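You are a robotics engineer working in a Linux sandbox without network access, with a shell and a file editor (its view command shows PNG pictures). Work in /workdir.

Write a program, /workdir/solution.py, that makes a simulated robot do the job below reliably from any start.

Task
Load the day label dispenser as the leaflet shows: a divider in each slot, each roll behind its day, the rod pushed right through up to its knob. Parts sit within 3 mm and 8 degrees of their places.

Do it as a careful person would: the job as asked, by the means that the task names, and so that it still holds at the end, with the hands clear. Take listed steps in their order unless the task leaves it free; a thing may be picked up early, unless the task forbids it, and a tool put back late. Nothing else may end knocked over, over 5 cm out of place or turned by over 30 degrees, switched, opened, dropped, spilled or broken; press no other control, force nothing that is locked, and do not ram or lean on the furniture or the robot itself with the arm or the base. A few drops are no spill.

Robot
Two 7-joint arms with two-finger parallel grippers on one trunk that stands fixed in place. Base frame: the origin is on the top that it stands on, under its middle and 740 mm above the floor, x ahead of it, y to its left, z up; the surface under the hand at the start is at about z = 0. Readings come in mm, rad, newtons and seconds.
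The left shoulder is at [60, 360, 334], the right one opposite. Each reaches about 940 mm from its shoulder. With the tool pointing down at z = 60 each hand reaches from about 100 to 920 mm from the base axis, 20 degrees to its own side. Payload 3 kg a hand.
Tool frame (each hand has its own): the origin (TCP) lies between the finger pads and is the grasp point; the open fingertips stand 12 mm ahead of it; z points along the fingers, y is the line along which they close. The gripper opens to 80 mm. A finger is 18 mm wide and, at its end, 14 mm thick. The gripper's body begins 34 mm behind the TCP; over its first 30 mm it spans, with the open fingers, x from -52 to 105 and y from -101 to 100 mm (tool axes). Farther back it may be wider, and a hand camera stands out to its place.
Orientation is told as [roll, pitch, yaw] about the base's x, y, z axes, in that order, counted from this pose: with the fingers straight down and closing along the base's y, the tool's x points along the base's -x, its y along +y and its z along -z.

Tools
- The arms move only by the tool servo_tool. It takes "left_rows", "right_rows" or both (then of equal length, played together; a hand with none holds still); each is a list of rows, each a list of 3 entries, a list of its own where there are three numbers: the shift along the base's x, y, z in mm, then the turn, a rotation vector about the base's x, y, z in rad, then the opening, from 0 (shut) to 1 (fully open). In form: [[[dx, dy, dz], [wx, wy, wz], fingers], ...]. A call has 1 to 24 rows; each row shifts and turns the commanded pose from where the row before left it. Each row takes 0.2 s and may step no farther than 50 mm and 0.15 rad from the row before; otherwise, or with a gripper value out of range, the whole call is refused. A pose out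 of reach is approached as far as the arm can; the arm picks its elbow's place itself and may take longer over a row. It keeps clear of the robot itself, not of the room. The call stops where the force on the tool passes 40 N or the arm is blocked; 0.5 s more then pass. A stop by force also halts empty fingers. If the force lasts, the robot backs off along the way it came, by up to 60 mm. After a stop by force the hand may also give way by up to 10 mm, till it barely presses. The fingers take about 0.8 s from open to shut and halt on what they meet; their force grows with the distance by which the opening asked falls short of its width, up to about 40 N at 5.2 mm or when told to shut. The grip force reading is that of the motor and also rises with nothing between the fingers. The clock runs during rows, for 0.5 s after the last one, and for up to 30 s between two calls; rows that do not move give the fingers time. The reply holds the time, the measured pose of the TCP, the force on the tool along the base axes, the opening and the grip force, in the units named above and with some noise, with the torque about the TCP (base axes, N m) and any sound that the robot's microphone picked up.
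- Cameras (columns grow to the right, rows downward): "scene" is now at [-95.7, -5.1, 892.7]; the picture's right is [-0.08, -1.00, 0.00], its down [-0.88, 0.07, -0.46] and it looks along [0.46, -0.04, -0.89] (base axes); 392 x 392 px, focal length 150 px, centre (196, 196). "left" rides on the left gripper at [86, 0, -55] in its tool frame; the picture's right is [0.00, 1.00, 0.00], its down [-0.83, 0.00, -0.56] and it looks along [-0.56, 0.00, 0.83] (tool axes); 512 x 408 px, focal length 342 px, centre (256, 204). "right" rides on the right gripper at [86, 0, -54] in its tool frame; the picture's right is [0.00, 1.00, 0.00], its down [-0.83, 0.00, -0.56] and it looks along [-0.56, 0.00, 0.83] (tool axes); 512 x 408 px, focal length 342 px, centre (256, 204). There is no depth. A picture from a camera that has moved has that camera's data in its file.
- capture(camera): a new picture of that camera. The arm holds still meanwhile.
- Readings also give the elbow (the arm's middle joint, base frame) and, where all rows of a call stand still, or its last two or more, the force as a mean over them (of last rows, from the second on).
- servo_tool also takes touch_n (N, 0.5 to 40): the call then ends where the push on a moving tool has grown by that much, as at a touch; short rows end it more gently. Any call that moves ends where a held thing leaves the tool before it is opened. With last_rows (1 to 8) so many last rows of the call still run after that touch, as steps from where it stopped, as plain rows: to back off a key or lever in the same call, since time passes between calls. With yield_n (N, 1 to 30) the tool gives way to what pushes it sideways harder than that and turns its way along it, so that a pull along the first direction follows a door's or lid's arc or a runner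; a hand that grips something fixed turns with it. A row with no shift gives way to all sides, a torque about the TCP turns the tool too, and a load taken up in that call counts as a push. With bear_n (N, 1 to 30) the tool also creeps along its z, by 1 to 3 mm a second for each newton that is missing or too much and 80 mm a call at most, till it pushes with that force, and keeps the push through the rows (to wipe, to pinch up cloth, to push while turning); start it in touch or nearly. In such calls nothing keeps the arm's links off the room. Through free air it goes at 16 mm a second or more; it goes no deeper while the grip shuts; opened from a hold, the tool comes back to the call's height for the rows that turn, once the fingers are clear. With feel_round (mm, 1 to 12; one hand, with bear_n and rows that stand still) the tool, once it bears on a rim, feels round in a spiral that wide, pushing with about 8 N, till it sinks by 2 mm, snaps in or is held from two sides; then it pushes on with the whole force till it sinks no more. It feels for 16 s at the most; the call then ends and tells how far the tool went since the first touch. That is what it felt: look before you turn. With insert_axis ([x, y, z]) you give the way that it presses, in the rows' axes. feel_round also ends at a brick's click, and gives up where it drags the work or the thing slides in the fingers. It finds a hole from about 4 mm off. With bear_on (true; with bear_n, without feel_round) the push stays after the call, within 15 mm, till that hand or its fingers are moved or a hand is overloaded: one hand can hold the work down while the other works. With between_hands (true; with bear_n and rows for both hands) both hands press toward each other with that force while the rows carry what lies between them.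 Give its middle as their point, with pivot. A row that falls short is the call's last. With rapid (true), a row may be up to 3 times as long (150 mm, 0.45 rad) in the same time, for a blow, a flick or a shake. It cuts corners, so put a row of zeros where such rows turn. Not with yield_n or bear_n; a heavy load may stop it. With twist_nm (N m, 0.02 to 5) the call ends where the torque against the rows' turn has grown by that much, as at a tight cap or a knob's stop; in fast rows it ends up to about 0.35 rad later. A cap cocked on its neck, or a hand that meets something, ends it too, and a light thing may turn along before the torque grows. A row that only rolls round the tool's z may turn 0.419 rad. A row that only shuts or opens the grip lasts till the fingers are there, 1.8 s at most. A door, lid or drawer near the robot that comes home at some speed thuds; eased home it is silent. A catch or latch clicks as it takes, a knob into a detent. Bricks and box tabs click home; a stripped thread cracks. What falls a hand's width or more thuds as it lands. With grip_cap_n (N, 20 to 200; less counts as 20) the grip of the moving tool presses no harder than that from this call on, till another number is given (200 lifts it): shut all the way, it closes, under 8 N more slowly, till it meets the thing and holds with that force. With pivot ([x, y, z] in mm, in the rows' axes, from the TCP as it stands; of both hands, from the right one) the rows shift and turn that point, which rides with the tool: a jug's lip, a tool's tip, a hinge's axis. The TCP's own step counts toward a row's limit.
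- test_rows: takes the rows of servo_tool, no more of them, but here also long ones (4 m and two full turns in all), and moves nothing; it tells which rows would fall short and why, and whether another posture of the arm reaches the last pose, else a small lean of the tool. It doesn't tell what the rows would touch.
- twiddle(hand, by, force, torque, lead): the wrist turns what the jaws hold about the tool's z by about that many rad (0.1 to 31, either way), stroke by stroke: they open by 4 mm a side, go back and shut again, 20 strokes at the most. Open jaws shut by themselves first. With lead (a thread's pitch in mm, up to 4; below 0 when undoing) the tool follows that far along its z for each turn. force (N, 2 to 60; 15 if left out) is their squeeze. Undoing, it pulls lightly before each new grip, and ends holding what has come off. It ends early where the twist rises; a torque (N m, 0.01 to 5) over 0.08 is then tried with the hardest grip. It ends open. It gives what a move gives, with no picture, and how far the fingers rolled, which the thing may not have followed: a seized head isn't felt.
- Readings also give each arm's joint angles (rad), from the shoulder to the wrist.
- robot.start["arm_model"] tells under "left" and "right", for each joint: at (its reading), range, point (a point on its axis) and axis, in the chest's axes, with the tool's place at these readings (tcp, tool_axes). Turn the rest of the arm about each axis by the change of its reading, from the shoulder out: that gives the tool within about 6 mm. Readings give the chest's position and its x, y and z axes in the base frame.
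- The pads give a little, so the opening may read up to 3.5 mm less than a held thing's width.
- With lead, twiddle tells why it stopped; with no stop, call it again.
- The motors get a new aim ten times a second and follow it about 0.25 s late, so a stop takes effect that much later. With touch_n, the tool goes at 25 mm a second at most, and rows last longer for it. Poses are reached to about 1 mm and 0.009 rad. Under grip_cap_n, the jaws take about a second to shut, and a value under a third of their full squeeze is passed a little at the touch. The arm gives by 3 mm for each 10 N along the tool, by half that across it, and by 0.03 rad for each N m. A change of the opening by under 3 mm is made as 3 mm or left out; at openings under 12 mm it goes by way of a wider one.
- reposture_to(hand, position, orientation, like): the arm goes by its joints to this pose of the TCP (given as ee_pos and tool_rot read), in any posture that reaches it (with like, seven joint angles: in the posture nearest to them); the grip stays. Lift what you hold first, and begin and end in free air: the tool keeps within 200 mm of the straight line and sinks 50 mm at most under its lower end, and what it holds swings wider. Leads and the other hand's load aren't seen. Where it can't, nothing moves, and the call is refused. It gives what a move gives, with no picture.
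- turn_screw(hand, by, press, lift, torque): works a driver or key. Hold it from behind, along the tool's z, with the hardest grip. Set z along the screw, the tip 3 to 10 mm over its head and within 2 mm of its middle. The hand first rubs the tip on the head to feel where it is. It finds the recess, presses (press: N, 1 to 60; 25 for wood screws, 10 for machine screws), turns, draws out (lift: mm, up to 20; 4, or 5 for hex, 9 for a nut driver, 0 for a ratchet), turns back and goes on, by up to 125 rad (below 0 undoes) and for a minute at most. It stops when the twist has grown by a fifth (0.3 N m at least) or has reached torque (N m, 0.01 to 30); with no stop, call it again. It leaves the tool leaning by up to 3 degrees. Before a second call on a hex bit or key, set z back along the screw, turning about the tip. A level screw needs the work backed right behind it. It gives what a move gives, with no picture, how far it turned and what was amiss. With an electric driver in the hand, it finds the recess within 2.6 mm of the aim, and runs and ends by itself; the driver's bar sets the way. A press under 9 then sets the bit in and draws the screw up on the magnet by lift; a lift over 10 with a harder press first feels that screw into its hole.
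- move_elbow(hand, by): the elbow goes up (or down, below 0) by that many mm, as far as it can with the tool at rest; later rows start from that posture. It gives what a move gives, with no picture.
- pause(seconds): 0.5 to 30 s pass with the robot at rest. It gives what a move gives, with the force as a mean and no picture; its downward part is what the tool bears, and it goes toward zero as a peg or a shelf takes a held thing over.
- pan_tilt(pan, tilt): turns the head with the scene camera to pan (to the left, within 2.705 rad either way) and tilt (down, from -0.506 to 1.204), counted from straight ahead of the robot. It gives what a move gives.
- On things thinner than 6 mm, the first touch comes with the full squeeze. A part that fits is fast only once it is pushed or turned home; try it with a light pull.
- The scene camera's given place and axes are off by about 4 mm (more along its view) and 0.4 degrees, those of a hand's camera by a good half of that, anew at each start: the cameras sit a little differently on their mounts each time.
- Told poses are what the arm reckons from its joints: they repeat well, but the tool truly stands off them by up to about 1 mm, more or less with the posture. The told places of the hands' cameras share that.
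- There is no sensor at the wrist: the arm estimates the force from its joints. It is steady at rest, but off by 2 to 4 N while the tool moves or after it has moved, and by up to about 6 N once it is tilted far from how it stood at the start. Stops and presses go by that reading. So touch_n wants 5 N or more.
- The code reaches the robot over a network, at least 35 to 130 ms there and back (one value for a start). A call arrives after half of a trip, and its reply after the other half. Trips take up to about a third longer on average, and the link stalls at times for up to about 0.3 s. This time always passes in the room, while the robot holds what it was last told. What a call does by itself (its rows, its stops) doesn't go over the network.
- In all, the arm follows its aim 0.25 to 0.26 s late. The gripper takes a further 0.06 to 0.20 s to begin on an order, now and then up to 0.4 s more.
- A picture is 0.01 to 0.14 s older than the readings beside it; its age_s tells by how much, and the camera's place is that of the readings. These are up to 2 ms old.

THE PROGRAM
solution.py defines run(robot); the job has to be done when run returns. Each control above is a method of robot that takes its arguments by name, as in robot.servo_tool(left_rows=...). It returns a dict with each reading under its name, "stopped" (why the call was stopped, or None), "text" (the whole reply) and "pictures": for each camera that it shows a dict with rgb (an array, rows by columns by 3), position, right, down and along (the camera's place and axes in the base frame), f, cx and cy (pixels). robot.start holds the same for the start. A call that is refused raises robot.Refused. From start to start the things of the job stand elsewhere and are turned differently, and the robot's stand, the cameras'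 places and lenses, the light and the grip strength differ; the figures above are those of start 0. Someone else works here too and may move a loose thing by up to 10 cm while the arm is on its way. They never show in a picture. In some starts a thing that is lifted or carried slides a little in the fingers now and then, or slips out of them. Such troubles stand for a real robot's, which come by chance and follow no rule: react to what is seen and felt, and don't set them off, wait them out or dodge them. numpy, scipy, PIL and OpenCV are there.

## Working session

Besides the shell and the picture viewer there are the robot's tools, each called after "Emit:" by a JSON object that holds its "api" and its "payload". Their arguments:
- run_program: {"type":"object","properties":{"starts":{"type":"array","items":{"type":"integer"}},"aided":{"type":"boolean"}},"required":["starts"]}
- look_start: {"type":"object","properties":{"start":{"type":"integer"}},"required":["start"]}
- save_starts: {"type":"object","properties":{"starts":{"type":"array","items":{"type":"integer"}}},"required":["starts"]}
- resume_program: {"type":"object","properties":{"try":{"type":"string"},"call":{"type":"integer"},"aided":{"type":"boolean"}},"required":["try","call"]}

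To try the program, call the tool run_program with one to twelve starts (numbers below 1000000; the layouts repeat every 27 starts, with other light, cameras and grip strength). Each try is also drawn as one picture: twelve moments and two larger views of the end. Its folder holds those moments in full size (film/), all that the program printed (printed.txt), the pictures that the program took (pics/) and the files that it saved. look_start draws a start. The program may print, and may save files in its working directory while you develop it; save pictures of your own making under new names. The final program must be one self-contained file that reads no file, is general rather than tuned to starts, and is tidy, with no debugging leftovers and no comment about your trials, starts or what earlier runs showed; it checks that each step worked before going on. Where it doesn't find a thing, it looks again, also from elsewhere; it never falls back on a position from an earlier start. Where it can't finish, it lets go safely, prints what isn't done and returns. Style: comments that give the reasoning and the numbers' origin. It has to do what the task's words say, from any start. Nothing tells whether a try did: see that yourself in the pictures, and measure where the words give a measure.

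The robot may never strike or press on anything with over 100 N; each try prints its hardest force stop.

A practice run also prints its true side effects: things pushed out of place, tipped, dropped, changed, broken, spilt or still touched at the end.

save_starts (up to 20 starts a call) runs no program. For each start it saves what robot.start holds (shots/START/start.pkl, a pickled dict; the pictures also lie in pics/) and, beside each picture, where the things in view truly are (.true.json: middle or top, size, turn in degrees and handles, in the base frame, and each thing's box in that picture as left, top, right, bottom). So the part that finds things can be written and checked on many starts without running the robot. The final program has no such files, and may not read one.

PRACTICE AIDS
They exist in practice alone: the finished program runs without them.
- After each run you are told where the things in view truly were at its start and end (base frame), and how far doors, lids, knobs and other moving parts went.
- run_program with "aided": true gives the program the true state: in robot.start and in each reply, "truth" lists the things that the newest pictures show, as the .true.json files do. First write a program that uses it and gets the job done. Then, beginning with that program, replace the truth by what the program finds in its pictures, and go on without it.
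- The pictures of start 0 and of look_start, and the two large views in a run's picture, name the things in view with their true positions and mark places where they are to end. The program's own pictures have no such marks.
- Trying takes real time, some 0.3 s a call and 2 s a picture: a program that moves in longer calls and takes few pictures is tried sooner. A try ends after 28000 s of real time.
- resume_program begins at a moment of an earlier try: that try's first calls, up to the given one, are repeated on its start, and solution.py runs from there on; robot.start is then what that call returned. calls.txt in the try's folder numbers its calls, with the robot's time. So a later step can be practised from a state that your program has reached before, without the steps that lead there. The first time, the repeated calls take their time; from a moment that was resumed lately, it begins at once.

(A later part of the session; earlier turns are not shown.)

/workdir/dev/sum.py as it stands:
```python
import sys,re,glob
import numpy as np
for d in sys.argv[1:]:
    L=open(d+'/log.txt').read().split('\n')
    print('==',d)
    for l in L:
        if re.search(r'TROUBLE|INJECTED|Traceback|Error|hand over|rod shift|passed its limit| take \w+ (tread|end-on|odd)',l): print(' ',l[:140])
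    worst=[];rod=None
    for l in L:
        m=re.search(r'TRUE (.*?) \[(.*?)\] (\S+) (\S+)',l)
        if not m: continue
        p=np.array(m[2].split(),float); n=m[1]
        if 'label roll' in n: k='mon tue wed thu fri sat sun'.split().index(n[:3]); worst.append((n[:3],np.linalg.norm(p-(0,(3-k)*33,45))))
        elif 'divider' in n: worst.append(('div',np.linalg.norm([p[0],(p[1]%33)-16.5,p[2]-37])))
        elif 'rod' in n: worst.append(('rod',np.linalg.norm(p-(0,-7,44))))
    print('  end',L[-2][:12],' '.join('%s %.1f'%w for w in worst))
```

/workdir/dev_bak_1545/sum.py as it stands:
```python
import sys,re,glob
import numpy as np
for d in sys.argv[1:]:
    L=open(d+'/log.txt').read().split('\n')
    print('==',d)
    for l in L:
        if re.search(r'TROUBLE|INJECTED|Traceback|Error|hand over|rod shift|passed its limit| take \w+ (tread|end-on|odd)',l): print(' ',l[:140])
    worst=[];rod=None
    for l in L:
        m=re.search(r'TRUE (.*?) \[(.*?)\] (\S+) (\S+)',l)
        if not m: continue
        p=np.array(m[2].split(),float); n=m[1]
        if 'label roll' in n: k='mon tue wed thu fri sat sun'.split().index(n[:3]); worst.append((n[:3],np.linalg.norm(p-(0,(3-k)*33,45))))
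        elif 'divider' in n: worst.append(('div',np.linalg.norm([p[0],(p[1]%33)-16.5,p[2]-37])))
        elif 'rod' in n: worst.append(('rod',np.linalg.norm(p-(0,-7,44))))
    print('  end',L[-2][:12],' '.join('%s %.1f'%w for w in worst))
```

```bash
cd /workdir; head -c 29000 dev/p3_job.py
```

```text
# ---------------------------------------------------------------- grips
class Grip:
    """A way to hold a part: the tool's pose in the part's frame, the width held and the opening to come with."""

    def __init__(self, kind, pose, width, opening, cost):
        self.kind, self.pose, self.width, self.opening, self.cost = kind, pose, width, opening, cost


END_ON = np.c_[-Z, X, -Y]  # the fingers along a part's axis, the camera on the side of its foot

# By its faces a divider is held between hole and top, and a roll on the wall between core and rim.
# By its tread a roll can be set right down in its bay. A part that lies flat can only be taken
# end-on, and the other hand then takes it over by its faces.
DIVIDER_GRIPS = [Grip("faces", tool((0, 0, 12), LEAN), 3, 16, 0), Grip("faces", tool((0, 0, 12), 0.3), 3, 16, 0),
                 Grip("faces", tool((0, 0, 12), 0.0), 3, 16, 1),
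                 *(Grip("end-on", Pose((0, 8, -28), END_ON @ turn(Y * lean)), 2 * DIVIDER_HALF, OPEN, 4 + 3 * abs(lean))
                   for lean in (0.0, 0.3, -0.3))]


def odd_grips():
    """For a fallen divider that offers none of those: any grip that holds, only to lay it where there is room."""
    centre, points = np.array([0, 0, -13.0]), np.linspace(DIVIDER[:, None], DIVIDER, 40).reshape(-1, 3)
    for spin in np.radians(np.arange(0, 360, 15)):
        frame = Pose(centre, turn(Y * spin) @ END_ON)
        across, along, _ = frame.inverse()(points).T
        for aside in (0, -11, 11, -22, 22):
            # The edges that the pads meet there, and 3 to either side: it would slip out of too steep a wedge.
            spans = [along[np.abs(across - aside - shift) < 6] for shift in (0, -3, 3)]
            width, wedge = np.ptp(spans[0]), abs(np.ptp(spans[1]) - np.ptp(spans[2])) / 6
            if width < 73 and wedge < 0.7:
                line = frame @ Pose((aside, spans[0].min() + width / 2, 0))
                for lean in np.arange(-4, 5) * 0.35:
                    yield Grip("odd", line @ Pose(R=turn(Y * lean)) @ Pose(-8 * Z), width, OPEN,
                               10 + abs(aside) / 11 + 2 * wedge + max(width - 66, 0) / 4 + 1.5 * abs(lean))
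        yield Grip("odd", Pose(centre, turn(Y * spin)) @ tool((0, 0, 21)), 3, 16, 10)


ODD_GRIPS = list(odd_grips())
ROLL_GRIPS = [Grip("faces", tool((0, 0, 24)), 2 * ROLL_HALF, 42, 0),
              Grip("tread", tool((0, 0, 5), 0.0, np.pi / 2), 2 * ROLL_RADIUS, 68, 1.5),
              Grip("tread", tool((0, 0, 0), 0.35, np.pi / 2) @ Pose((0, 0, -6)), 2 * ROLL_RADIUS, 68, 2.5),
              *(Grip("end-on", Pose((0, 9, 0), END_ON @ turn(Y * lean)), 2 * ROLL_RADIUS, 68, 4 + 3 * lean)
                for lean in (0.0, 0.3))]
SPARE_PLACE = np.array([-125.0, 0, 0])  # in front of the dispenser, where the counter is free and both hands reach
ROD_GAP = 18.0  # between the rod's tip and the wall while it is lined up
# To pass its own arm's foot along the rod's line, the hand rolls outward. At the last of these the low end
# of its palm is 5 over the dividers' holders, and it gets past a line that is ROD_ROOM from the foot's axis.
ROD_ROLLS, ROD_ROOM = (0.0, 0.2, 0.35, 0.45, 0.53), 172.0


def grips_on(part, pose, odd):
    """(grip, the part's pose as that grip has it) for all grips from above, the handiest first."""
    if part.spins > 1:
        top = unit(Z + 0.001 * X - pose.R[:, 1] * (pose.R[:, 1] @ (Z + 0.001 * X)))
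        pose = Pose(pose.p, np.c_[np.cross(pose.R[:, 1], top), pose.R[:, 1], top])
    turned = [pose @ Pose(R=turn(Y * spin)) for spin in np.arange(part.spins) * 2 * np.pi / part.spins]
    options = [(grip, alike) for grip in (ROLL_GRIPS if part.spins > 1 else DIVIDER_GRIPS + ODD_GRIPS * odd)
               for alike in turned + [each @ FLIP for each in turned] if (alike @ grip.pose).R[2, 2] < -0.55]
    usual = tool((0, 0, 0), LEAN)
    return sorted(options, key=lambda o: o[0].cost + np.linalg.norm(spin_between(o[1] @ o[0].pose, usual)))


def way_out(pose):
    """The steepest way up on which open fingers slide past what is between them."""
    closing = pose.R[:, 1]
    return unit(Z - closing * closing[2])


# ---------------------------------------------------------------- the job
class Job:
    def __init__(self, robot):
        readings = dict(robot.start)
        self.robot = robot
        self.hands = self.left, self.right = [Hand(robot, name, readings) for name in ("left", "right")]
        self.hand = self.right  # the one that is at work
        self.dispenser, self.leaflet = None, skin(LEAFLET)
        self.divider, self.rolls = Divider(), [Roll(day) for day in range(7)]
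        self.slots, self.bays, self.rod_home = [False] * 6, [False] * 7, False
        self.in_doubt = False  # something went wrong, so a part may be anywhere
        self.failed_grips, self.holders = [], []

    # ---- getting about and finding the dispenser

    def other(self, hand):
        return self.left if hand is self.right else self.right

    def park(self, hand):
        # To get at a fallen part the other hand may have to come far over to this side.
        place = tool((400, (550 if self.in_doubt else 470) * hand.side, 300), 0.45)
        if np.linalg.norm(hand.aim.p - place.p) > 5:
            try:
                hand.rise(150)
                hand.go(place)
            except Stuck:
                hand.unwind()
                hand.go(place)

    def use(self, hand):
        """Makes room for this hand. If its fingers didn't show well at the start, it calibrates its camera now."""
        self.park(self.other(hand))
        self.hand = hand
        for x in (320, 260, 390):
            if hand.mount is None:
                hand.open(OPEN)
                hand.mount = find_mount(hand.look_from(hand.eye_at((x, (x - 200) * hand.side, 430), 0.45)), hand.lens)
        if hand.mount is None:
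            raise Trouble(f"the {hand.name} camera could not be calibrated")
        return hand

    def survey(self, ys):
        """Pictures from high up, each of about 340 x 640 of the counter: its middle strip, the near, the far, and again."""
        for x, z, pitch, aside in ((320, 430, 0.45, 0), (300, 400, 0.75, 60), (400, 400, 0.35, -60), (280, 380, 0.4, -90)):
            for y in ys:
                hand = self.hand
                if hand.held is None and abs(y) > 150:
                    hand = self.use(self.left if y > 0 else self.right)
                hand.rise(150)
                place = hand.eye_at((x, y + aside, z), pitch)
                if hand.reaches(place):
                    yield hand.look_from(place)

    def seek_dispenser(self):
        for view in self.survey((-60, 140, -140)):
            found = find_dispenser(view)
            if found is not None:
                self.dispenser = upright(found.p * (1, 1, 0), found.yaw)
                return
        raise Trouble("the dispenser is nowhere to be seen")

    def sight_dispenser(self, view):
        """Measures the dispenser anew. Its height is left free, which takes up what is wrong in the arm's own pose."""
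        pose, share = fit([view], label_shape, self.dispenser, (5, 5, 5, 0, 0, 0.1))
        if share < 0.7:
            pose = find_dispenser(view)
        if pose is not None:
            self.dispenser = view.dispenser = pose
        log("dispenser", pose, share)
        return pose is not None

    def hover(self, hand, place):
        """Brings the hand to place(), which hangs on where the dispenser is, and gives a picture from there."""
        for tries_left in (3, 2, 1, 0):
            view = hand.look_from(place())
            if self.sight_dispenser(view):
                if np.linalg.norm(place().p - hand.aim.p) < 10:
                    return view
            elif tries_left:
                self.seek_dispenser()
            elif self.in_doubt:  # it has just been found from above, so a fallen part hides its patches here
                view.dispenser = self.dispenser
                return view
        raise Trouble("the dispenser doesn't stay in sight")

    def look_down(self, y):
        """A close picture of the dispenser from over this place on the rod's line."""
        hand = self.hand
        return self.hover(hand, lambda: hand.eye_at(self.dispenser((-8, y, 215)), LEAN, self.dispenser.yaw))

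    def align(self, views):
        """Makes pictures agree on where the dispenser is, which takes out the arm's own errors between them."""
        for view in views:
            view.camera = self.dispenser @ view.dispenser.inverse() @ view.camera
            view.dispenser = self.dispenser
        return views

    def slot(self, k):
        return self.dispenser @ Pose((0, (2.5 - k) * PITCH, DIVIDER_SEAT))

    def bay(self, day):
        return self.dispenser @ Pose((0, (3 - day) * PITCH, ROLL_SEAT))

    def on_dispenser(self, point):
        return (np.abs(self.dispenser.inverse()(point)[:2] - (-9, 0)) < (58, 135)).all()

    def loaded(self):
        """(part, pose) of all that is in its place."""
        return ([(self.divider, self.slot(k)) for k in range(6) if self.slots[k]]
                + [(roll, self.bay(roll.day)) for roll in self.rolls if self.bays[roll.day]])

    # ---- taking dividers and rolls

    def obstacles(self, loose=()):
        """Points on what a hand could hit: leaflet, empty holders, dispenser, its load and the given loose parts."""
        return np.concatenate([self.leaflet] + self.holders + [self.dispenser(skin(piece)) for piece in DISPENSER]
                              + [pose(skin(part.corners)) for part, pose in self.loaded() + list(loose)])

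    def neighbours(self, views, part, place):
        """(part, pose) of the loose dividers and rolls in the views, but for the given part at its place."""
        found = []
        for other in [self.divider] * (not all(self.slots)) + [roll for roll in self.rolls if not self.bays[roll.day]]:
            seen = [(miss, pose) for view in views for miss, pose, _ in other.find(view)
                    if miss < 2.5 and not self.on_dispenser(pose.p)
                    and np.linalg.norm(view.at_height(view.project(pose.p), place[2]) - place) > 20]
            seen.sort(key=lambda match: match[0])
            # There is one roll of each day; a second match is a shadow or a holder.
            found += [(other, pose) for _, pose in (seen if other is self.divider else seen[:other is not part])]
        return found

    def has_failed(self, at, alike=0.98):
        """Whether the fingers have missed at this place before, closing along much the same line."""
        return any(np.linalg.norm(at.p - failed.p) < 15 and abs(at.R[:, 1] @ failed.R[:, 1]) >= alike
                   for _, failed in self.failed_grips)

    def without_load(self, view):
        """Blacks out the seated dividers, so that they don't merge with one that has fallen among them."""
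        for k in np.flatnonzero(self.slots):
            view.grey[silhouette(view, self.slot(k)(DIVIDER))] = 0
        return view

    def inspect(self, hand, part, near):
        """The pose of the part near a point (None if there is none), and the two close pictures that tell it."""
        hand.rise()
        # Two views in line with the edge of a tray or the dispenser could both take it for a fallen divider's.
        aside = np.array([35 * self.in_doubt, 45, 0])
        for pitch in (LEAN, 0.9, 0.25, 0.0):
            eyes = [hand.eye_on(np.r_[near[:2], 30], 205, pitch).shifted(side * aside) for side in (1, -1)]
            if all(clearance(eye, OPEN, self.leaflet) > 15 for eye in eyes) and hand.reaches(*eyes):
                try:
                    views = [self.without_load(hand.look_from(eye)) for eye in eyes]
                except Stuck:
                    continue
                pose, share = part.measure(views, near)
                log("inspect", part.name, pose, share)
                if pose is None or not -8 < pose(part.corners)[:, 2].min() < 60:
                    return None, views
                # A slot or bay hides up to a third of a part. Stray edges give two thirds of a divider seen edge-on.
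                fallen = part is self.divider and abs(pose.R[1, 1]) < 0.8
                return pose if share > (0.7 if fallen else 0.5 if self.on_dispenser(pose.p) else 0.58) else None, views
        return None, []

    def sightings(self, view, part, strict):
        """Where the part may be in a picture from high up, in the order in which to go for it."""
        # At first only clear matches count, and only those seen from above, where neighbours don't overlap.
        most, aside = (3.0, 150) if strict else (4.5, 400)
        found = []
        for miss, pose, hull in part.find(self.without_load(view)):
            # What has fallen on the dispenser is in the way. It is dark, so anything light there is worth a look.
            if self.in_doubt and self.on_dispenser(pose.p):
                light = part is self.divider and np.mean(view.grey[filled(view, hull)] > 140) > 0.3
                if miss < most or light and self.dispenser.inverse()(pose.p)[0] > -36:  # behind the days' white print
                    found.append((miss - 100, pose))
            elif miss < most and abs(pose.p[1] - view.camera.p[1]) < aside and pose.p[0] < LEAFLET[0, 0]:
                # What stands is in the way of what lies. The nearest goes first, so none is carried over the rest.
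                lying = part is self.divider and pose.R[2, 2] < 0.5
                found.append((miss + 10 * lying + 0.03 * np.clip(abs(pose.p[1] - self.dispenser.p[1]), 190, 320), pose))
        return [pose.p for _, pose in sorted(found, key=lambda match: match[0])]

    def fetch(self, part, home):
        """Finds a part that isn't in its place yet and takes it. home is how far left of the dispenser its tray is."""
        visited, awkward = [], []
        zones = (0, home, -home) if self.in_doubt else (home, 0, -home)
        for count, view in enumerate(self.survey([self.dispenser.p[1] + zone for zone in zones])):
            for near in self.sightings(view, part, strict=count < len(zones)):
                if any(np.linalg.norm(near - place) < 15 for place in visited):
                    continue
                visited.append(near)
                aside = near[1] - self.dispenser.p[1]
                first = self.hand if abs(aside) < 130 else self.left if aside > 0 else self.right
                for hand, odd in ((first, False), (self.other(first), True), (first, True)):
                    pose, close = self.inspect(self.use(hand), part, near)
                    if pose is not None and all(np.linalg.norm(pose.p - seat.p) > 6 for _, seat in self.loaded()):
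                        obstacles = self.obstacles(self.neighbours([view] + close, part, pose.p))
                        if self.take(hand, part, pose, np.r_[obstacles, black_tray_rim(view, self.dispenser)], odd):
                            return
                        awkward.append(pose.p)
                    elif not awkward or np.linalg.norm(awkward[-1] - near) > 50:  # else it is there, but shows badly
                        break
            if awkward and (self.on_dispenser(awkward[0]) or count >= len(zones) - 1):
                self.failed_grips = []
                raise Trouble(f"no hand can get at the {part.name}")
        raise Trouble(f"the {part.name} is nowhere to be seen")

    def take(self, hand, part, pose, obstacles, odd):
        """Grips the part in the handiest way that is clear and in reach, and lifts it. False if there is no such way."""
        obstacles = obstacles[np.linalg.norm(obstacles - pose.p, axis=1) < 200]
        failures = [kind for kind, at in self.failed_grips if np.linalg.norm(at.p - pose.p) < 40]
        for low, high in ((3, np.inf), (-1, 3)):  # a tight way is still worth a try, as the hand goes by feel
            for grip, alike in sorted(grips_on(part, pose, odd), key=lambda option: failures.count(option[0].kind)):
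                at = alike @ grip.pose
                out = way_out(at)
                gap = min(clearance(at.shifted(out * back), grip.opening, obstacles) for back in (0, 15, 35))
                # Among fallen parts the hand goes by feel from higher up.
                approach = [hand.above(at.shifted(out * 55)), at.shifted(out * 55)] + [at.shifted(out * 32)] * (not self.in_doubt)
                if low < gap <= high and not self.has_failed(at) and hand.reaches(*approach, at):
                    log("take", hand.name, grip.kind, at, gap)
                    self.pick_up(hand, grip, alike, approach, 4.8 if grip.opening == OPEN else 7.5 if grip.kind == "end-on" else 3)
                    if part is self.divider and pose.R[2, 2] > 0.99 and not self.on_dispenser(pose.p):
                        self.holders.append(pose(skin(HOLDER)))
                    hand.go(at.shifted(out * 20), step=8)  # slowly out of its holder
                    hand.go(*approach[1::-1], step=30)
                    if grip.kind == "end-on":
                        self.hand_over(hand, part)
                    elif grip.kind == "odd":
                        raise Trouble("the divider has to be laid elsewhere first")
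                    return True
        return False

    def pick_up(self, hand, grip, pose, approach, slack):
        """slack is how far short the fingers may come down on something and still be deep enough."""
        at = pose @ grip.pose
        self.failed_grips.append((grip.kind, at))  # until it has worked
        hand.grip, hand.opening = grip, grip.opening
        hand.go(*approach, step=30)
        if grip.opening == OPEN:
            # A flat divider's edges are met with the fingertips on the counter: softly, and then not pressing on it.
            hand.feel(at.shifted(way_out(at) * 8))
            left = hand.feel(at, 8, step=1.5)
            hand.go(hand.aim.shifted(Z * max(hand.pose.p[2] - hand.aim.p[2] - 0.3, 0)))
        else:
            left = hand.feel(at)
        log("felt", left)
        if left > slack or not hand.grasp(pose, grip.width):
            hand.open(grip.opening)
            hand.go(*approach[::-1], step=30)
            raise Trouble("the fingers missed the part")
        self.failed_grips.pop()

    def sight_held(self, hand, view, shape, spread):
        """Measures how the part sits in the fingers, where it may have slid by some mm."""
        expected = view.tool @ hand.held
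        slid = search(view, shape, expected, grid((2.4, 0.6), (1, 0.5), (2.4, 0.3)) * spread[:3], np.inf)
        as_taken, as_slid = (fit([view], shape, start, spread, (8, 5, 3, 2, 2), np.inf) for start in (expected, slid))
        part, share = as_slid if as_slid[1] > as_taken[1] + 0.12 else as_taken
        log("held", expected.inverse() @ part, share)
        if share > 0.45:
            hand.held = view.tool.inverse() @ part

    def hand_over(self, giver, part):
        """Passes a part that is held end-on to the other hand. They meet as a V, at right angles to each other."""
        taker = self.other(giver)
        grip = DIVIDER_GRIPS[0] if part is self.divider else ROLL_GRIPS[0]
        giver.rise(175)
        view = giver.look_from(tool((360, 0, 175), -np.pi / 4, -giver.side * np.pi / 2))
        self.sight_held(giver, view, part.shape, (1, 2, 4, 0.01, 0.02 * (part.spins == 1), 0.02))
        pose = giver.pose @ giver.held
        pose = pose if pose.R[0, 0] > 0 else pose @ FLIP  # the taker's camera toward the robot
        taker.open(OPEN)
        view = taker.look_from((pose @ grip.pose).shifted(pose.R[:, 2] * 60))
        # It may have tipped between the giver's pads, which shows only from here.
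        starts = [giver.pose @ Pose(R=turn(Y * tip)) @ giver.pose.inverse() @ pose for tip in np.arange(-3, 4) * 0.12]
        seen, share = max((fit([view], part.shape, start, (2, 3, 0, 0.03, 0, 0.03), (8, 5, 3, 2, 2), np.inf)
                           for start in starts), key=lambda result: result[1])
        log("hand over", pose.inverse() @ seen, share)
        pose = seen if share > 0.4 else pose
        at = pose @ grip.pose
        taker.opening = grip.width + 14
        taker.go(at.shifted(pose.R[:, 2] * 30), step=10)
        if taker.feel(at) > 3 or not taker.grasp(pose, grip.width):
            taker.open(grip.opening)
            taker.go(at.shifted(pose.R[:, 2] * 60))
            raise Trouble("the other hand missed the part")
        taker.grip, self.hand = grip, taker
        giver.open(OPEN)
        giver.go(giver.aim @ Pose((0, 0, -60)), step=20)
        self.use(taker)

    # ---- dividers

    def insert_divider(self, hand, k):
        depth = SLOT_RIM + DIVIDER_FOOT - DIVIDER_SEAT

        def at(lift, back=0.0, aside=0.0, tip=0.0):
            """The tool pose with the divider's lower front corner this far from its seat, tipped about that corner."""
            corner = np.array([-DIVIDER_HALF, 0, -DIVIDER_FOOT])
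            return hand.holding_at(self.slot(k) @ Pose(corner + (back, aside, lift), turn(-Y * tip)) @ Pose(-corner))

        def aim_from(lift):
            self.sight_held(hand, self.hover(hand, lambda: at(lift)), divider_shape, (2, 2, 0, 0, 0, 0.02))

        aim_from(depth + 60)  # its foot passes 20 over the end wall and the other dividers
        for attempt, aside in enumerate((0, 0, 0.9, -0.9, 0, 1.8, -1.8)):
            hand.go(at(depth + 20), step=20)
            if attempt:
                aim_from(depth + 20)
                # Corner first: it finds the slot with room to spare, and the slot's end then lines the divider up.
                hand.go(at(depth + 9, 2.5, aside, 0.14))
                if hand.feel(at(depth - 6, 2.5, aside, 0.14)) > 3:
                    continue
                hand.play([at(depth - 6, -1.2, aside, tip) for tip in (0.14, 0.07, 0.0)], 2.0)
            left = hand.feel(at(-1.5, -0.3 * bool(attempt), aside), slack=3)
            log("divider in", k, attempt, left)
            if left < depth - 6:  # well past the rim; it stops short by as much as it has slid down in the fingers
                hand.open(16)
                hand.go(hand.aim.shifted(Z * 30), step=15)
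                return
            # The camera sees it edge-on and can't tell such a slide, but the touch on the rim does.
            if left > depth + 5:
                hand.held = hand.held @ Pose(-Z * (left - depth - 2))
        raise Trouble("the divider doesn't go into its slot")

    def regrip_divider(self, hand):
        """Stands the held divider on the counter, which squares it, and grips it afresh. It can't fall meanwhile."""
        pose = self.dispenser @ Pose(SPARE_PLACE + Z * DIVIDER_FOOT)
        at = pose @ hand.grip.pose
        hand.go(hand.above(at), at.shifted(Z * 30), step=30)
        hand.feel(at.shifted(-Z * 2), 6)
        hand.open(12)
        hand.go(at, step=5)
        if not hand.grasp(pose, hand.grip.width):
            raise Trouble("the fingers missed the divider")
        hand.rise()

    def check_slots(self, slots):
        """Notes which of these slots hold a divider. Seen from both sides, its lean can't pass for its height."""
        first, last = ((2.5 - k) * PITCH for k in (slots[0], slots[-1]))
        ys = np.linspace(min(first + 70, 140), max(last - 70, -110), 2 + len(slots) // 3)
        views = self.align([self.look_down(y) for y in ys])
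        for k in slots:
            near = [view for view, y in zip(views, ys) if abs(y - (2.5 - k) * PITCH) < 110]
            pose, share = fit(near, seated_divider_shape, self.slot(k), (2, 1, 4, 0.03, 0.03, 0), (6, 4, 3, 2))
            off = self.slot(k).inverse() @ pose
            log("slot", k, off, share)
            # Light against the dark dispenser, its top blurs outward and reads 1.5 high.
            self.slots[k] = share > 0.45 and np.linalg.norm(off.p - 1.5 * Z) < 2.0

    def load_divider(self):
        """Fills the first empty slot."""
        if self.hand.held is not None:
            self.regrip_divider(self.hand)
        elif self.in_doubt:
            self.check_slots([k for k in range(6) if not self.slots[k]])
        if not all(self.slots):
            if self.hand.held is None:
                self.fetch(self.divider, -260)
            k = self.slots.index(False)
            self.insert_divider(self.hand, k)
            self.check_slots([k])
            if not self.slots[k]:
                raise Trouble("the divider doesn't sit in its slot")

    # ---- rolls

    def insert_roll(self, hand, roll):
        by_faces = hand.grip.kind == "faces"
        side = FLIP if not by_faces and hand is self.left else Pose()  # across the bay, the camera is outward

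        def at(lift):
            return hand.holding_at(self.bay(roll.day) @ Pose(Z * lift, turn(Y * pitch)) @ side)

        # It stood on a flat when it was taken. Set down on one again, it stays where it is put.
        for pitch in np.arange(3) * 2 * np.pi / ROLL_FLATS if by_faces else (0.0, 0.12):
            if hand.reaches(at(72), at(10)):
                break
        view = self.hover(hand, lambda: at(72))  # it passes 20 over the other rolls
        self.sight_held(hand, view, roll.shape, (2, 2, 5, 0, 0, 0) if by_faces else (1, 3, 4, 0.05, 0, 0))
        if by_faces and roll.times_turned < 3 and roll.upside_down(view, view.tool @ hand.held):
            self.turn_round(hand, roll)
        hand.go(at(56))
        # On its faces the fingers are wider than the bay, so they stop just over the dividers and it drops the rest.
        low = at(0).shifted(Z * (86.5 + self.dispenser.p[2] - at(0).p[2])) if by_faces else at(0)
        left = hand.feel(low)
        log("roll in", roll.day, pitch, left)
        if left > (10 if by_faces else 20):
            raise Trouble("the roll doesn't go into its bay")
        hand.open(hand.grip.width + 8)
        hand.go(hand.aim.shifted(Z * (20 if by_faces else 45)), step=15)

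    def turn_round(self, hand, roll):
        """Stands the held roll the other way round before the dispenser, to be fetched anew, if the wrist can."""
        roll.times_turned += 1
        high, low = (self.dispenser @ tool(SPARE_PLACE + Z * z, 0.0, np.pi) for z in (TRAVEL, 2 * ROLL_RADIUS - 10))
        if hand.reaches(high, low):
            hand.go(high, low.shifted(Z * 35), step=30)
            hand.feel(low, 6, tries=3)
            hand.open(hand.grip.opening)
            raise Trouble(f"the {roll.name} had to be turned round, as its print was upside down")

    def check_bay(self, roll):
        """Notes whether the roll is in its bay, and gives its pose in the bay's frame."""
        view = self.look_down((3 - roll.day) * PITCH)
        pose, share = fit([view], roll.shape, self.bay(roll.day), (3, 3, 0, 0, 0, 0.1), (6, 3, 2))
        off = self.bay(roll.day).inverse() @ pose
        tread = cv2.convexHull(view.project(pose(roll.corners * (1, 0.8, 1))).astype(np.float32))[:, 0]
        self.bays[roll.day] = share > 0.4 and np.linalg.norm(off.p) < 5 and roll.fills(view, tread)
        back = tread_middle(view, self.bay(roll.day))
        log("bay", roll.day, off, share, back, self.bays[roll.day])
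        off.p[0] = off.p[0] if back is None else back
        return off

    def centre_roll(self, roll, off, beyond):
        """A roll has some 2.5 of play each way. Pushed, it would roll back, so it is lifted by its tread and moved."""
        def at(shift):
            return self.bay(roll.day) @ Pose(shift) @ tool((0, 0, 5), 0.0, -hand.side * np.pi / 2)

        for hand in (self.hand, self.other(self.hand)):
            if self.use(hand).reaches(at(Z * 70), at(Z * 0)):
                break
        lies, goal = off.p * (1, 1, 0), -beyond * off.p[0] * X
        hand.opening = 66
        self.hover(hand, lambda: at(Z * 70))  # the arm's errors hang on its posture, so it looks in this one
        hand.go(at(lies + Z * 35))
        if hand.feel(at(lies)) < 3:
            hand.open(2 * ROLL_RADIUS - 3)  # half the full squeeze, which kicks it less as it is let go
            hand.play([at(lies + Z), at(goal + Z), at(goal), at(goal)], 2.0)
            hand.open(62)
        hand.go(at(Z * 45), step=15)
        hand.rise()

    def load_roll(self, roll):
        if self.hand.held is None and self.in_doubt:
            self.check_bay(roll)
        if not self.bays[roll.day]:
            if self.hand.held is None:
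                self.fetch(roll, 290)
            self.insert_roll(self.hand, roll)
            self.check_bay(roll)
            if not self.bays[roll.day]:
                raise Trouble("the roll doesn't sit in its bay")

    def settle_rolls(self):
        """Comes last, as a roll creeps on for a while after it is let go, and again when the dispenser is nudged."""
        self.use(self.left).rise(150)
        for roll in self.rolls:
            # One that keeps going back to the same side is set down beyond the middle, by this share of its offset.
            for beyond in (0.0, 0.4, 0.8, None):
                off = self.check_bay(roll)
                if not self.bays[ro
```

```bash
cd /workdir; tail -c +29001 dev/p3_job.py
```

```text
ll.day]:
                    raise Trouble(f"the {roll.name} doesn't show in its bay")
                if np.linalg.norm(off.p[:2]) < 2.0 and abs(off.yaw) < 0.08 or beyond is None:
                    break
                self.centre_roll(roll, off, beyond)

    # ---- the rod

    def locate_rod(self, hand):
        yaws = np.radians(np.arange(0, 360, 0.5))
        for view in self.survey([self.dispenser.p[1] + zone for zone in (-330, 0)]):
            guesses = [rod_from_knob([view], view.at_height(middle(hull), 18), yaws, 0.0) for hull in knob_blobs(view)]
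            for rod, score in sorted(guesses, key=lambda guess: -guess[1])[:2]:
                log("rod guess", rod, score)
                if score < 3.5 or self.on_dispenser(rod((0, -SHAFT - KNOB / 2, 0))):
                    continue
                # Two pictures from either side of it give its height and slope.
                centre = rod((0, -SHAFT * 0.6, 0)) * (1, 1, 0)
                places = [hand.eye_at(centre + side * rod.R[:, 0] + Z * 420, 0.45) for side in (-70, 70)]
                if not self.use(hand).reaches(*places):
                    places = [hand.eye_at(centre + (60, side, 400), 0.6) for side in (-70, 70)]
                views = [hand.look_from(place) for place in places]
                pixels = [min(map(middle, knob_blobs(each)), default=None,
                              key=lambda pixel: np.linalg.norm(pixel - each.project(rod((0, -SHAFT, 0))))) for each in views]
                if any(pixel is None for pixel in pixels):
                    continue
                rod, score = rod_from_knob(views, meeting_point(views, pixels), rod.yaw + np.radians(np.arange(-12, 12, 0.3)),
                                           np.radians(np.arange(-25, 25, 0.6)))
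                rod, share = fit(views, rod_shape, rod, (3, 3, 3, 0.02, 0, 0.02), (3, 2, 2))
                log("rod", rod, score, share)
                if share > 0.45 and score > 3.5:
                    return rod_pose(rod((0, -SHAFT, 0)), rod.p)
        raise Trouble("the rod is nowhere to be seen")

    def rod_line(self, inside, roll):
        """The rod's pose with its tip this far inside the Sunday wall, rolled about itself."""
        return self.dispenser @ Pose((0, inside - WALL, HOLE), turn(Y * roll))

    def make_room(self):
        """Turns the dispenser by a few degrees where the rod's line runs too near the right arm's foot."""
        def at(pull, up=0.0):  # the fingertips on the back of its Monday end; on the sloping front they would wedge
            return self.dispenser @ tool((58 - pull, 112, 22 + up), LEAN)

        for _ in range(4):
            way = self.dispenser(np.linspace((0, -WALL - 20, 0), (0, -WALL - 190, 0), 18))
            short = ROD_ROOM - np.linalg.norm((way - self.right.shoulder)[:, :2], axis=1).min()
            log("room", short)
            if short < 0:
                return
            hand = self.use(self.left)
            hand.rise(150)
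            self.look_down(40)
            hand.opening = 0
            hand.go(at(-10, 130), at(-10, 45))
            if hand.feel(at(-10)) < 3:
                hand.feel(at(min(short + 18, 35)), 20, tries=1)  # the line comes out by two thirds of that
            hand.go(at(-10), at(-10, 130), step=20)
            hand.opening = OPEN
            self.look_down(40)
        raise Trouble("the dispenser stands too near for the rod")

    def rod_grips(self, hand, rod, distances, slants):
        """(grip, approach) for the grips on the shaft that are clear and in reach.

        distances count from the tip; a slant is a lean away from the shoulder and one along the rod.
        """
        obstacles = self.obstacles()
        for distance, (lean, pitch), sense in itertools.product(distances, slants, (1, -1)):
            at = rod @ tool((0, -distance, 0), pitch, sense * np.pi / 2)
            at = Pose(at.p, turn(np.cross(Z, unit(at.p - hand.shoulder)) * lean) @ at.R)
            at = at.shifted(Z * max(0.0, 13.5 - at.p[2]))  # the fingertips reach 12 past the grasp point
            approach = [hand.above(at.shifted(Z * 30)), at.shifted(Z * 30)]
            if not self.has_failed(at, 0.0) and clearance(at, 26, obstacles) > 0 and hand.reaches(*approach, at):
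                yield Grip("shaft", rod.inverse() @ at, 2 * SHAFT_RADIUS, 26, 0), approach

    def lifting_rod(self, hand, at, rod):
        """The way up for a hand that holds the rod. If its tip is in the wall's hole, it is drawn out first."""
        tip = self.dispenser.inverse()(rod.p)
        caught = max(tip[1] + WALL + 15, 0) if self.on_dispenser(rod.p) and 35 < tip[2] < 56 else 0
        drawn = at.shifted(-rod.R[:, 1] * caught)
        return [drawn, drawn.shifted(Z * 30), hand.above(drawn)]

    def take_rod(self, hand, rod):
        """Picks the rod up and lines it up with the holes. Gives the wrist's roll there; None if the arm can't do it."""
        # It has to be fed in past its centre of mass, 141 from the tip, before it can be let go.
        for grip, approach in self.rod_grips(hand, rod, (172, 195, 218, 241), ((0.0, 0), (0.1, 0), (0.2, 0))):
            at = rod @ grip.pose
            lift = self.lifting_rod(hand, at, rod)
            for roll in ROD_ROLLS:
                # The line passes close to the shoulder; tested 6 nearer still, it leaves room for later corrections.
                feed = [(self.rod_line(inside, roll) @ grip.pose).shifted(-X * 6)
                        for inside in np.linspace(-ROD_GAP, -grip.pose.p[1] - 20, 6)]
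                # It is swung round where its tip stays short of the leaflet.
                place = np.array([365, feed[0].p[1] - 20, 125])
                carry = [Pose(place, at.R), Pose(place, feed[0].R), Pose((feed[0].p + place) / 2, feed[0].R),
                         feed[0].shifted(X * 6)]
                if clearance(feed[0], 0, self.leaflet) > 3 and hand.reaches(*approach, at, *lift, *carry, *feed):
                    log("rod plan", grip.pose, roll)
                    self.pick_up(hand, grip, rod, approach, 7.5)
                    hand.go(*lift[:2], step=10)
                    hand.go(lift[2], *carry, step=30)
                    return roll
        return None

    def shift_rod(self, hand, rod):
        """Takes a rod that lies badly by any part of its shaft, and lays it where there is room."""
        slants = ((0, 0.0), (0, 0.5), (0, -0.5), (0, 0.8), (0, -0.8))
        for grip, approach in self.rod_grips(hand, rod, (141, 115, 165, 90, 190, 65, 215, 40, 240), slants):
            log("rod shift", grip.pose)
            self.pick_up(hand, grip, rod, approach, 11)
            self.set_down(hand)
            self.failed_grips = []
            return
        self.failed_grips = []
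        raise Trouble("the rod lies out of reach")

    def watch_rod(self, eye, pitches):
        """A picture of the Sunday end by the free hand, from as near as the other arm leaves it room."""
        for pitch, (distance, roll) in itertools.product(pitches, ((270, -0.4), (320, -0.5), (370, -0.6))):
            def place():
                return eye.eye_on(self.dispenser((-15, -90, 40)), distance, pitch, self.dispenser.yaw, roll)
            if eye.reaches(place().shifted(-Y * 30), place()):  # with room to spare, as the other hand will come nearer
                return self.hover(eye, place)
        raise Trouble("the free hand can't get a view of the rod")

    def sight_rod(self, hand):
        """Measures the held rod against the dispenser with the other hand's camera, from above and from the front."""
        eye, reach = self.other(hand), -hand.grip.pose.p[1]
        views = self.align([self.watch_rod(eye, pitches) for pitches in ((LEAN, 0.7), (-0.1, 0.05, 0.2, 0.35))])
        expected = hand.pose @ hand.held
        rod = rod_pose(expected((0, -SHAFT, 0)), expected.p)
        # It may have slid or tipped far between the pads; across them it is off only by the arms' own errors.
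        slide = unit(np.cross(rod.R[:, 1], hand.pose.R[:, 1]))
        near, far, across = grid((12, 2), (40, 1), (4, 1)).T[:, :, None]
        starts, ends = (point + amount * slide + across * hand.pose.R[:, 1]
                        for point, amount in ((rod((0, -reach, 0)), near), (rod.p, far)))
        best, _ = best_shaft(views, starts, ends)
        along = unit(ends[best] - starts[best])
        guess = rod_pose(starts[best] - along * (SHAFT - reach), starts[best] + along * reach)
        seen, share = fit(views, rod_shape, guess, (3, 1, 3, 0.02, 0, 0.02), (3, 2, 2))
        log("held rod", rod.inverse() @ guess, rod.inverse() @ seen, share)
        if share < 0.45:
            raise Trouble("the held rod doesn't show")
        hand.held = hand.pose.inverse() @ seen @ rod.inverse() @ expected

    def feed_rod(self, hand, roll):
        """Feeds the held rod in until the fingers are 20 from the wall, and lets go."""
        def at(inside):
            return hand.holding_at(self.rod_line(inside, roll))

        eye = self.other(hand)
        self.sight_rod(hand)
        for _ in range(4):
            hand.go(at(-ROD_GAP), rest=1)
            self.sight_rod(hand)
            hand.go(at(-8), step=10)
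            # The dispenser slides at about the force that counts as a touch, so see that it stayed put.
            before, left = self.dispenser, hand.feel(at(14), 8, tries=2)
            seen = self.sight_dispenser(eye.look())
            moved = np.linalg.norm((self.dispenser.p - before.p)[:2])
            log("rod in", left, moved)
            self.park(eye)
            if left < 4 and seen and moved < 3:
                left = hand.feel(at(-hand.grip.pose.p[1] - 20), 8)
                log("rod fed", left)
                if self.dispenser.inverse()((hand.pose @ hand.held).p)[1] + WALL > 145:
                    hand.open(22)
                    hand.go(hand.aim @ Pose((0, 0, -35)), step=20)
                    return
            if not hand.play([at(-ROD_GAP)], 10):
                hand.open(22)  # to lift it now would lift the dispenser
                break
            roll = max(roll, min(roll + 0.15, 0.35))  # in case it was the arm's reach that ended the feed
        raise Trouble("the rod doesn't go in")

    def knob_gap(self):
        """How far the knob stands off the Sunday wall; None if it isn't on the line of the holes."""
        hand = self.use(self.right)
        hand.rise(150)
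        views = self.align([self.hover(hand, lambda: hand.eye_at(self.dispenser((x, -110, 280)), pitch, self.dispenser.yaw))
                            for x, pitch in ((-50, 0.4), (20, 0.65))])
        into = self.dispenser.inverse()
        for hulls in itertools.product(*map(knob_blobs, views)):
            x, y, z = into(meeting_point(views, [middle(hull) for hull in hulls]))
            # The wall may hide its inner end. Of its outer end the rounded upper edge shows, 10 over its axis.
            ends = [into(view.at_height(hull, HOLE + 10))[:, 1].min() for view, hull in zip(views, hulls)]
            if abs(x) < 6 and abs(z - HOLE) < 12 and -WALL - 130 < y < -WALL and np.ptp(ends) < 4:
                log("knob", -WALL - KNOB - np.array(ends), x, y, z)
                return -WALL - KNOB - np.mean(ends)
        return None

    def push_rod(self, gap):
        """Pushes on the knob's end with the side of the shut fingers, which are 18 wide."""
        hand = self.right

        def behind(distance, back=0.0):
            return self.dispenser @ tool((0, -WALL - KNOB - 9 - distance, HOLE), 0.0, np.pi / 2, roll) @ Pose(-Z * back)

        for roll in ROD_ROLLS:
            way = [hand.above(behind(gap + 12, 45)), behind(gap + 12, 45), behind(gap + 12)]
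            if hand.reaches(*way, *(behind(distance).shifted(-X * 6) for distance in np.linspace(gap + 12, 0, 5))):
                break
        else:
            raise Trouble("the knob is out of reach")
        hand.opening = 0
        hand.go(*way[:2], step=30)
        if hand.feel(way[2]) < 5:
            left = hand.feel(behind(-2), 8)  # less than it takes to slide the dispenser
            log("rod pushed", roll, left)
        back = hand.aim.shifted(-self.dispenser.R[:, 1] * 10)
        hand.go(back, back @ Pose(-Z * 60), step=20)

    def load_rod(self):
        gap = self.knob_gap() if self.in_doubt else None
        if gap is None:
            self.make_room()
            hand = self.use(self.right)
            rod = self.locate_rod(hand)
            roll = self.take_rod(hand, rod)
            if roll is None:
                self.shift_rod(hand, rod)
                raise Trouble("the rod had to be laid elsewhere first")
            self.feed_rod(hand, roll)
            gap = self.knob_gap()
        for _ in range(3):
            if gap is None or gap < 1.5:
                break
            self.push_rod(gap)
            gap = self.knob_gap()
        if gap is None or gap >= 1.5:
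            raise Trouble("the rod isn't home")
        self.rod_home = True

    # ---- the whole job

    def set_down(self, hand):
        """Lowers what the hand holds until it rests, and lets go: the rod beside the dispenser, the rest before it."""
        if hand.grip.kind == "shaft":
            rod = hand.aim @ hand.held
            way = self.lifting_rod(hand, hand.aim, rod)
            if not hand.play(way[:1], 10):
                return hand.open(hand.grip.opening)  # it is stuck: to lift it would lift the dispenser
            hand.go(*way[1:], step=20)
            # Across the tray's rims, behind its holders, the fingers have room on both sides of it.
            places = [hand.holding_at(upright((412, self.dispenser.p[1] - 310, TRAVEL), yaw) @ Pose(Y * 141))
                      for yaw in (0.0, np.pi, rod.yaw)]
            hand.play([next((place for place in places if hand.reaches(place, place.shifted(Z * -115))), places[-1])], 30)
        else:
            hand.rise()
            # A divider held by its faces is set down aslant: standing, it would hardly show against the counter.
            slant = tool((0, 0, 0), LEAN, 0.0, 0.25).R if hand.grip.width == Divider.thickness else hand.aim.R
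            hand.play([Pose(self.dispenser(SPARE_PLACE + Z * TRAVEL), slant)], 30)
        hand.feel(Pose(hand.aim.p * (1, 1, 0), hand.aim.R), 6, tries=3)
        hand.open(hand.grip.opening)

    def recover(self, let_go, stuck):
        """Gets the hands up and free after trouble. A divider or roll may stay in the hand for another try."""
        hand, any_trouble = self.hand, contextlib.suppress(Trouble, self.robot.Refused)
        with any_trouble:
            self.park(self.other(hand))
        with any_trouble:
            if hand.held is not None and (let_go or hand.grip.kind not in ("faces", "tread")):
                self.set_down(hand)
        with any_trouble:
            hand.rise()
        with any_trouble:
            if stuck and hand.held is None:
                self.park(hand)
                hand.unwind()

    def attempt(self, step, *arguments):
        """Runs a step, and again after any trouble; it then begins by looking at how things stand."""
        patience = 18
        while patience > 0:
            try:
                step(*arguments)
                self.in_doubt, self.failed_grips = False, []
                return
            except (Trouble, self.robot.Refused) as trouble:
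                print(f"Trouble: {trouble}.")
                log("TROUBLE", trouble)
                self.in_doubt = True
                bumped = isinstance(trouble, Bumped)
                patience -= 6 if bumped else 1  # what is in the way shouldn't be hit over and over
                self.recover(bumped or patience <= 0 or patience % 3 == 0, isinstance(trouble, Stuck))
        raise Trouble("a step failed time after time")

    def do(self):
        for hand in self.hands:
            self.attempt(hand.rise, 350)  # over the leaflet, beside which they start
        for hand in self.hands:
            self.attempt(self.use, hand)
        self.attempt(self.seek_dispenser)
        while not all(self.slots):
            self.attempt(self.load_divider)
        for roll in self.rolls:
            if not self.bays[roll.day]:
                self.attempt(self.load_roll, roll)
        self.attempt(self.load_rod)
        self.attempt(self.settle_rolls)

    def undone(self):
        return ([f"divider {k + 1}" for k in range(6) if not self.slots[k]]
                + [roll.name for roll in self.rolls if not self.bays[roll.day]] + ["rod"] * (not self.rod_home))


def run(robot):
    job = Job(robot)
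    try:
        job.do()
        print("The dispenser is loaded.")
    except Trouble as trouble:
        print(f"Giving up: {trouble}. Not in place: {', '.join(job.undone()) or 'a roll may be off centre'}.")
    for hand in job.hands:
        with contextlib.suppress(Trouble, robot.Refused):
            job.park(hand)
```

```bash
cd /workdir; cat dev/seg.sh; cat dev/p9_debug.py; python dev/sum.py runs/053_*/ 2>&1 | head -80; grep -n "bay 0" runs/053_start47/log.txt | head -20; ls runs/053_start47 | head -20
```

```text
# seg.sh run from to [width]
awk -v a=$2 -v b=$3 '{n=substr($1,2)+0; if (n>=a && n<=b) print}' $1/log.txt | grep -v "\] dispenser <\|\] slot " | sed -e 's/the force on the tool changed by as much as was asked; the/touch/; s/hand would fall short//; s/  */ /g' | cut -c1-${4:-190}


# ======== development only
import pickle, time, traceback
np.set_printoptions(suppress=True, linewidth=200, precision=2)
DBG = {'truth': None, 'n': 0, 'file': open('log.txt', 'w'), 't': 0}
def fmt(a):
    if isinstance(a, Pose): return '<%s %s>' % (np.round(a.p, 2), np.round(np.degrees(Rotation.from_matrix(a.R).as_rotvec()), 2))
    if isinstance(a, (float, np.floating)): return '%.2f' % a
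    if isinstance(a, np.ndarray): return np.array2string(a, precision=4)
    return str(a)
def log(*a):
    DBG['file'].write('[%d %.0fs] ' % (DBG['n'], DBG['t']) + ' '.join(fmt(x) for x in a) + '\n'); DBG['file'].flush()
_look = Hand.look
def look(self):
    v = _look(self)
    e = v.tool.p - self.aim.p; w = spin_between(self.aim, v.tool)
    if np.linalg.norm(e) > OFF or np.linalg.norm(w) > OFF / 100: log('   off', self.name, np.round(e, 1), np.round(w, 3))
    pickle.dump({'told': (v.told.p, v.told.R), 'mount': ((self.mount or Pose()).p, (self.mount or Pose()).R), 'hand': self.name, 'pic': DBG['pic'], 'truth': DBG['truth'],
                 'tool': (v.tool.p, v.tool.R), 'held': None if self.held is None else (self.held.p, self.held.R)}, open('v%03d.pkl' % DBG['n'], 'wb'))
    return v
Hand.look = look
class Spy:
    def __init__(s, robot):
        s.r = robot; s.start = dict(robot.start); s.Refused = robot.Refused
        s.start['pictures'] = dict(s.start.get('pictures') or {})
        for h in ('left', 'right'):
            if h not in s.start['pictures']: s.start['pictures'][h] = s.capture(camera=h)['pictures'][h]
        if 'left_ee_pos' not in s.start: s.start.update(s.pause(seconds=0.5))
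    def __getattr__(s, name):
        def call(**kw):
            r = getattr(s.r, name)(**kw); DBG['n'] += 1
            if 'truth' in r: DBG['truth'] = r['truth']
            DBG['t'] = r.get('time_s', DBG['t'])
            if 'left_elbow' in r: DBG['arms'] = [np.array(r[h + k]) for h in ('left', 'right') for k in ('_ee_pos', '_elbow', '_joint angles')]
            if name == 'capture': DBG['pic'] = r['pictures'][kw['camera']]
            elif name == 'test_rows':
                if 'every row is in reach' not in r['text']: log('   test', r['text'][:150].replace('\n', ' '), *(DBG.get('arms', ()) if 'other arm' in r['text'] else ()))
            else:
                extra = [l[:90] for l in r['text'].split('\n') if not l.startswith(('left', 'right', 'chest', 'head', 'time', 'stops so far'))]
                h = 'left' if 'left_rows' in kw or kw.get('hand') == 'left' else 'right'
                if extra: log('   !', extra, r[h + '_force'], r[h + '_ee_pos'])
            return r
        return call
SKIP = (); OFF = 0.0
_init = Job.__init__
def init(self, robot): _init(self, robot); DBG['job'] = self
Job.__init__ = init
def report():
    T = DBG['truth'] or []
    D = [t for t in T if t['name'] == 'day label dispenser']
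    if not D: return
    P = upright(np.array(D[0]['centre']) * (1, 1, 0), np.radians(D[0]['yaw'] + 90)) @ Pose((8.5, 0, 0))
    for t in T:
        if 'tray' not in t['name'] and 'leaflet' not in t['name']: log('  TRUE', t['name'], np.round(P.inverse()(t['centre']), 1), t['yaw'] - D[0]['yaw'], t['tilt'])
_run = run
def run(robot):
    try: _run(Spy(robot))
    except Exception: log(traceback.format_exc()); raise
    finally: report()
# ---- practice only: let go of a carried part at a random moment
DROP = {'p': 0.0, 'span': (0.3, 8.5), 'at': None, 'rng': None, 'kinds': 'drx', 'max': 99, 'n': 0}
_grasp = Hand.grasp
def grasp(self, *a, **k):
    ok = _grasp(self, *a, **k); DROP['at'] = None
    log('closed', self.width)
    kind = 'd' if self.width < 5 else 'x' if self.width < 12 else 'r' if self.width < 30 else 'o'
    if DROP['rng'] is None: DROP['rng'] = np.random.default_rng(int(abs(self.mount.p[0]) * 1e5) + DROP.get('seed', 0))
    if ok and kind in DROP['kinds'] and DROP['n'] < DROP['max'] and not DBG['job'].in_doubt and DROP['rng'].random() < DROP['p']:
        DROP['at'] = DBG['t'] + DROP['rng'].uniform(*DROP['span']); DROP['hand'] = self
    return ok
Hand.grasp = grasp
def servo_tool(s, **kw):
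    call = Spy.__getattr__(s, 'servo_tool'); h = DROP.get('hand')
    if DROP['at'] is not None and h.held is not None and h.name + '_rows' in kw:
        rows = kw[h.name + '_rows']; k = max(0, int((DROP['at'] - DBG['t']) / 0.2))
        if k < len(rows):
            DROP['at'] = None; DROP['n'] += 1
            rows = [list(r) for r in rows[:k + 2]]
            for r in rows[k:]: r[2] = (h.width + 12) / 80
            r = call(**{**kw, h.name + '_rows': rows + [[[0, 0, 0], [0, 0, 0], rows[-1][2]]] * 2}); log('INJECTED DROP at', np.array(r[h.name + '_ee_pos']))
            return call(**{h.name + '_rows': [[[0, 0, 0], [0, 0, 0], 0]]})
    return call(**kw)
Spy.servo_tool = servo_tool
def print(*a): log('PRINT', *a)
_go = Hand.go
def go(self, *poses, **k):
    try: _go(self, *poses, **k)
    except Stuck: log('STUCK', self.name, 'at', self.pose, 'for', poses[-1], np.array(self.readings[self.name + '_joint angles'])); raise
Hand.go = go
== runs/053_start45/
  [203 232s] TROUBLE the part slipped out of the fingers
  [255 272s] take left tread <[237.22 313.17  34.94] [ -28.39 -153.77   20.23]> 4.26
  [260 282s] TROUBLE the fingers missed the part
  [337 324s] TROUBLE no hand can get at the Wednesday roll
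  [363 338s] take left tread <[238.17 314.13  37.11] [ -28.59 -153.71   20.19]> 5.50
  [368 348s] TROUBLE the fingers missed the part
  [444 387s] TROUBLE no hand can get at the Wednesday roll
  [470 402s] take left tread <[238.53 314.18  36.94] [ -29.32 -154.45   20.36]> 4.93
  [475 412s] TROUBLE the fingers missed the part
  [551 452s] TROUBLE no hand can get at the Wednesday roll
  [577 466s] take left tread <[238.28 313.4   35.48] [ -28.39 -153.77   20.23]> 4.02
  [582 476s] TROUBLE the fingers missed the part
  [727 628s] TROUBLE the fingers missed the part
  end [874 830s]   mon 1.0 tue 1.8 wed 1.4 thu 0.6 fri 0.8 sat 0.9 sun 0.6 div 0.2 div 0.3 div 0.3 div 1.1 div 0.4 rod 0.4
== runs/053_start46/
  [195 234s] TROUBLE the part slipped out of the fingers
  [388 447s] TROUBLE the fingers missed the part
  end [499 601s]   mon 1.0 tue 2.1 wed 0.4 thu 0.7 fri 0.0 sat 1.3 sun 0.6 div 0.2 div 0.8 div 0.9 div 0.4 div 0.7 div 0.2 rod 0.5
== runs/053_start47/
  [182 208s] TROUBLE the part slipped out of the fingers
  [376 406s] TROUBLE the fingers missed the part
  [397 424s] TROUBLE the fingers missed the part
  [417 443s] TROUBLE the fingers missed the part
  end [518 578s]   mon 3.2 tue 0.5 wed 0.2 thu 1.0 fri 1.1 sat 0.9 sun 0.9 div 0.5 div 1.3 div 0.4 div 0.6 div 1.0 div 0.6 rod 0.8
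== runs/053_start48/
  end [404 474s]   mon 0.3 tue 1.6 wed 1.2 thu 1.2 fri 1.1 sat 0.4 sun 0.9 div 0.2 div 1.0 div 0.2 div 0.7 div 0.4 div 0.5 rod 0.8
== runs/053_start49/
  [258 298s] TROUBLE the fingers missed the part
  [274 310s] take left tread <[358.94 135.82  36.17] [ 117.36 -117.72  -18.7 ]> 9.15
  end [459 550s]   mon 1.1 tue 1.1 wed 0.4 thu 0.9 fri 0.5 sat 0.3 sun 0.2 div 0.8 div 0.2 div 0.9 div 1.2 div 0.8 rod 0.8
== runs/053_start50/
  end [408 492s]   mon 0.6 tue 0.9 wed 0.4 thu 0.6 fri 1.3 sat 0.6 sun 0.9 div 0.4 div 1.0 div 1.0 div 0.8 div 1.1 div 0.7 rod 1.1
== runs/053_start51/
  end [403 449s]   mon 1.7 tue 1.2 wed 1.4 thu 1.7 fri 2.4 sat 1.5 sun 2.1 div 0.4 div 1.0 div 0.6 div 1.0 div 0.4 div 1.8 rod 1.6
== runs/053_start52/
  end [417 467s]   mon 1.4 tue 1.0 wed 1.2 thu 0.5 fri 0.5 sat 0.5 sun 1.9 div 0.8 div 0.2 div 0.6 div 1.1 div 0.3 rod 0.9
== runs/053_start53/
  end [403 466s]   mon 0.9 tue 0.9 wed 0.7 thu 1.5 fri 1.1 sat 1.8 sun 1.3 div 0.3 div 0.3 div 0.9 div 0.2 div 0.2 div 0.4 rod 0.2
== runs/053_start71/
  [323 365s] TROUBLE the Saturday roll had to be turned round, as its print was upside down
  end [462 534s]   mon 1.2 tue 0.9 wed 1.3 thu 0.8 fri 0.7 sat 1.4 sun 0.6 div 0.6 div 0.9 div 0.4 div 0.6 div 1.3 div 0.9 rod 1.1
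84:[186 213s] bay 0 <[0. 0. 0.] [0. 0. 0.]> 0.00 None False
94:[213 240s] bay 0 <[2.56 0.29 0.  ] [0.   0.   0.12]> 0.71 2.62 True
223:[480 532s] bay 0 <[2.54 0.31 0.  ] [0.   0.   0.18]> 0.89 2.50 True
228:[492 549s] bay 0 <[2.5 0.2 0. ] [ 0.    0.   -0.03]> 0.83 2.00 True
231:[504 567s] bay 0 <[-1.33 -0.14  0.  ] [0.   0.   0.29]> 0.77 -1.88 True
calls.txt
film
film.png
log.txt
pics
printed.txt
solution.py
v007.pkl
v010.pkl
v013.pkl
v015.pkl
v023.pkl
v030.pkl
v032.pkl
v036.pkl
v039.pkl
v041.pkl
v049.pkl
v056.pkl
v058.pkl
```

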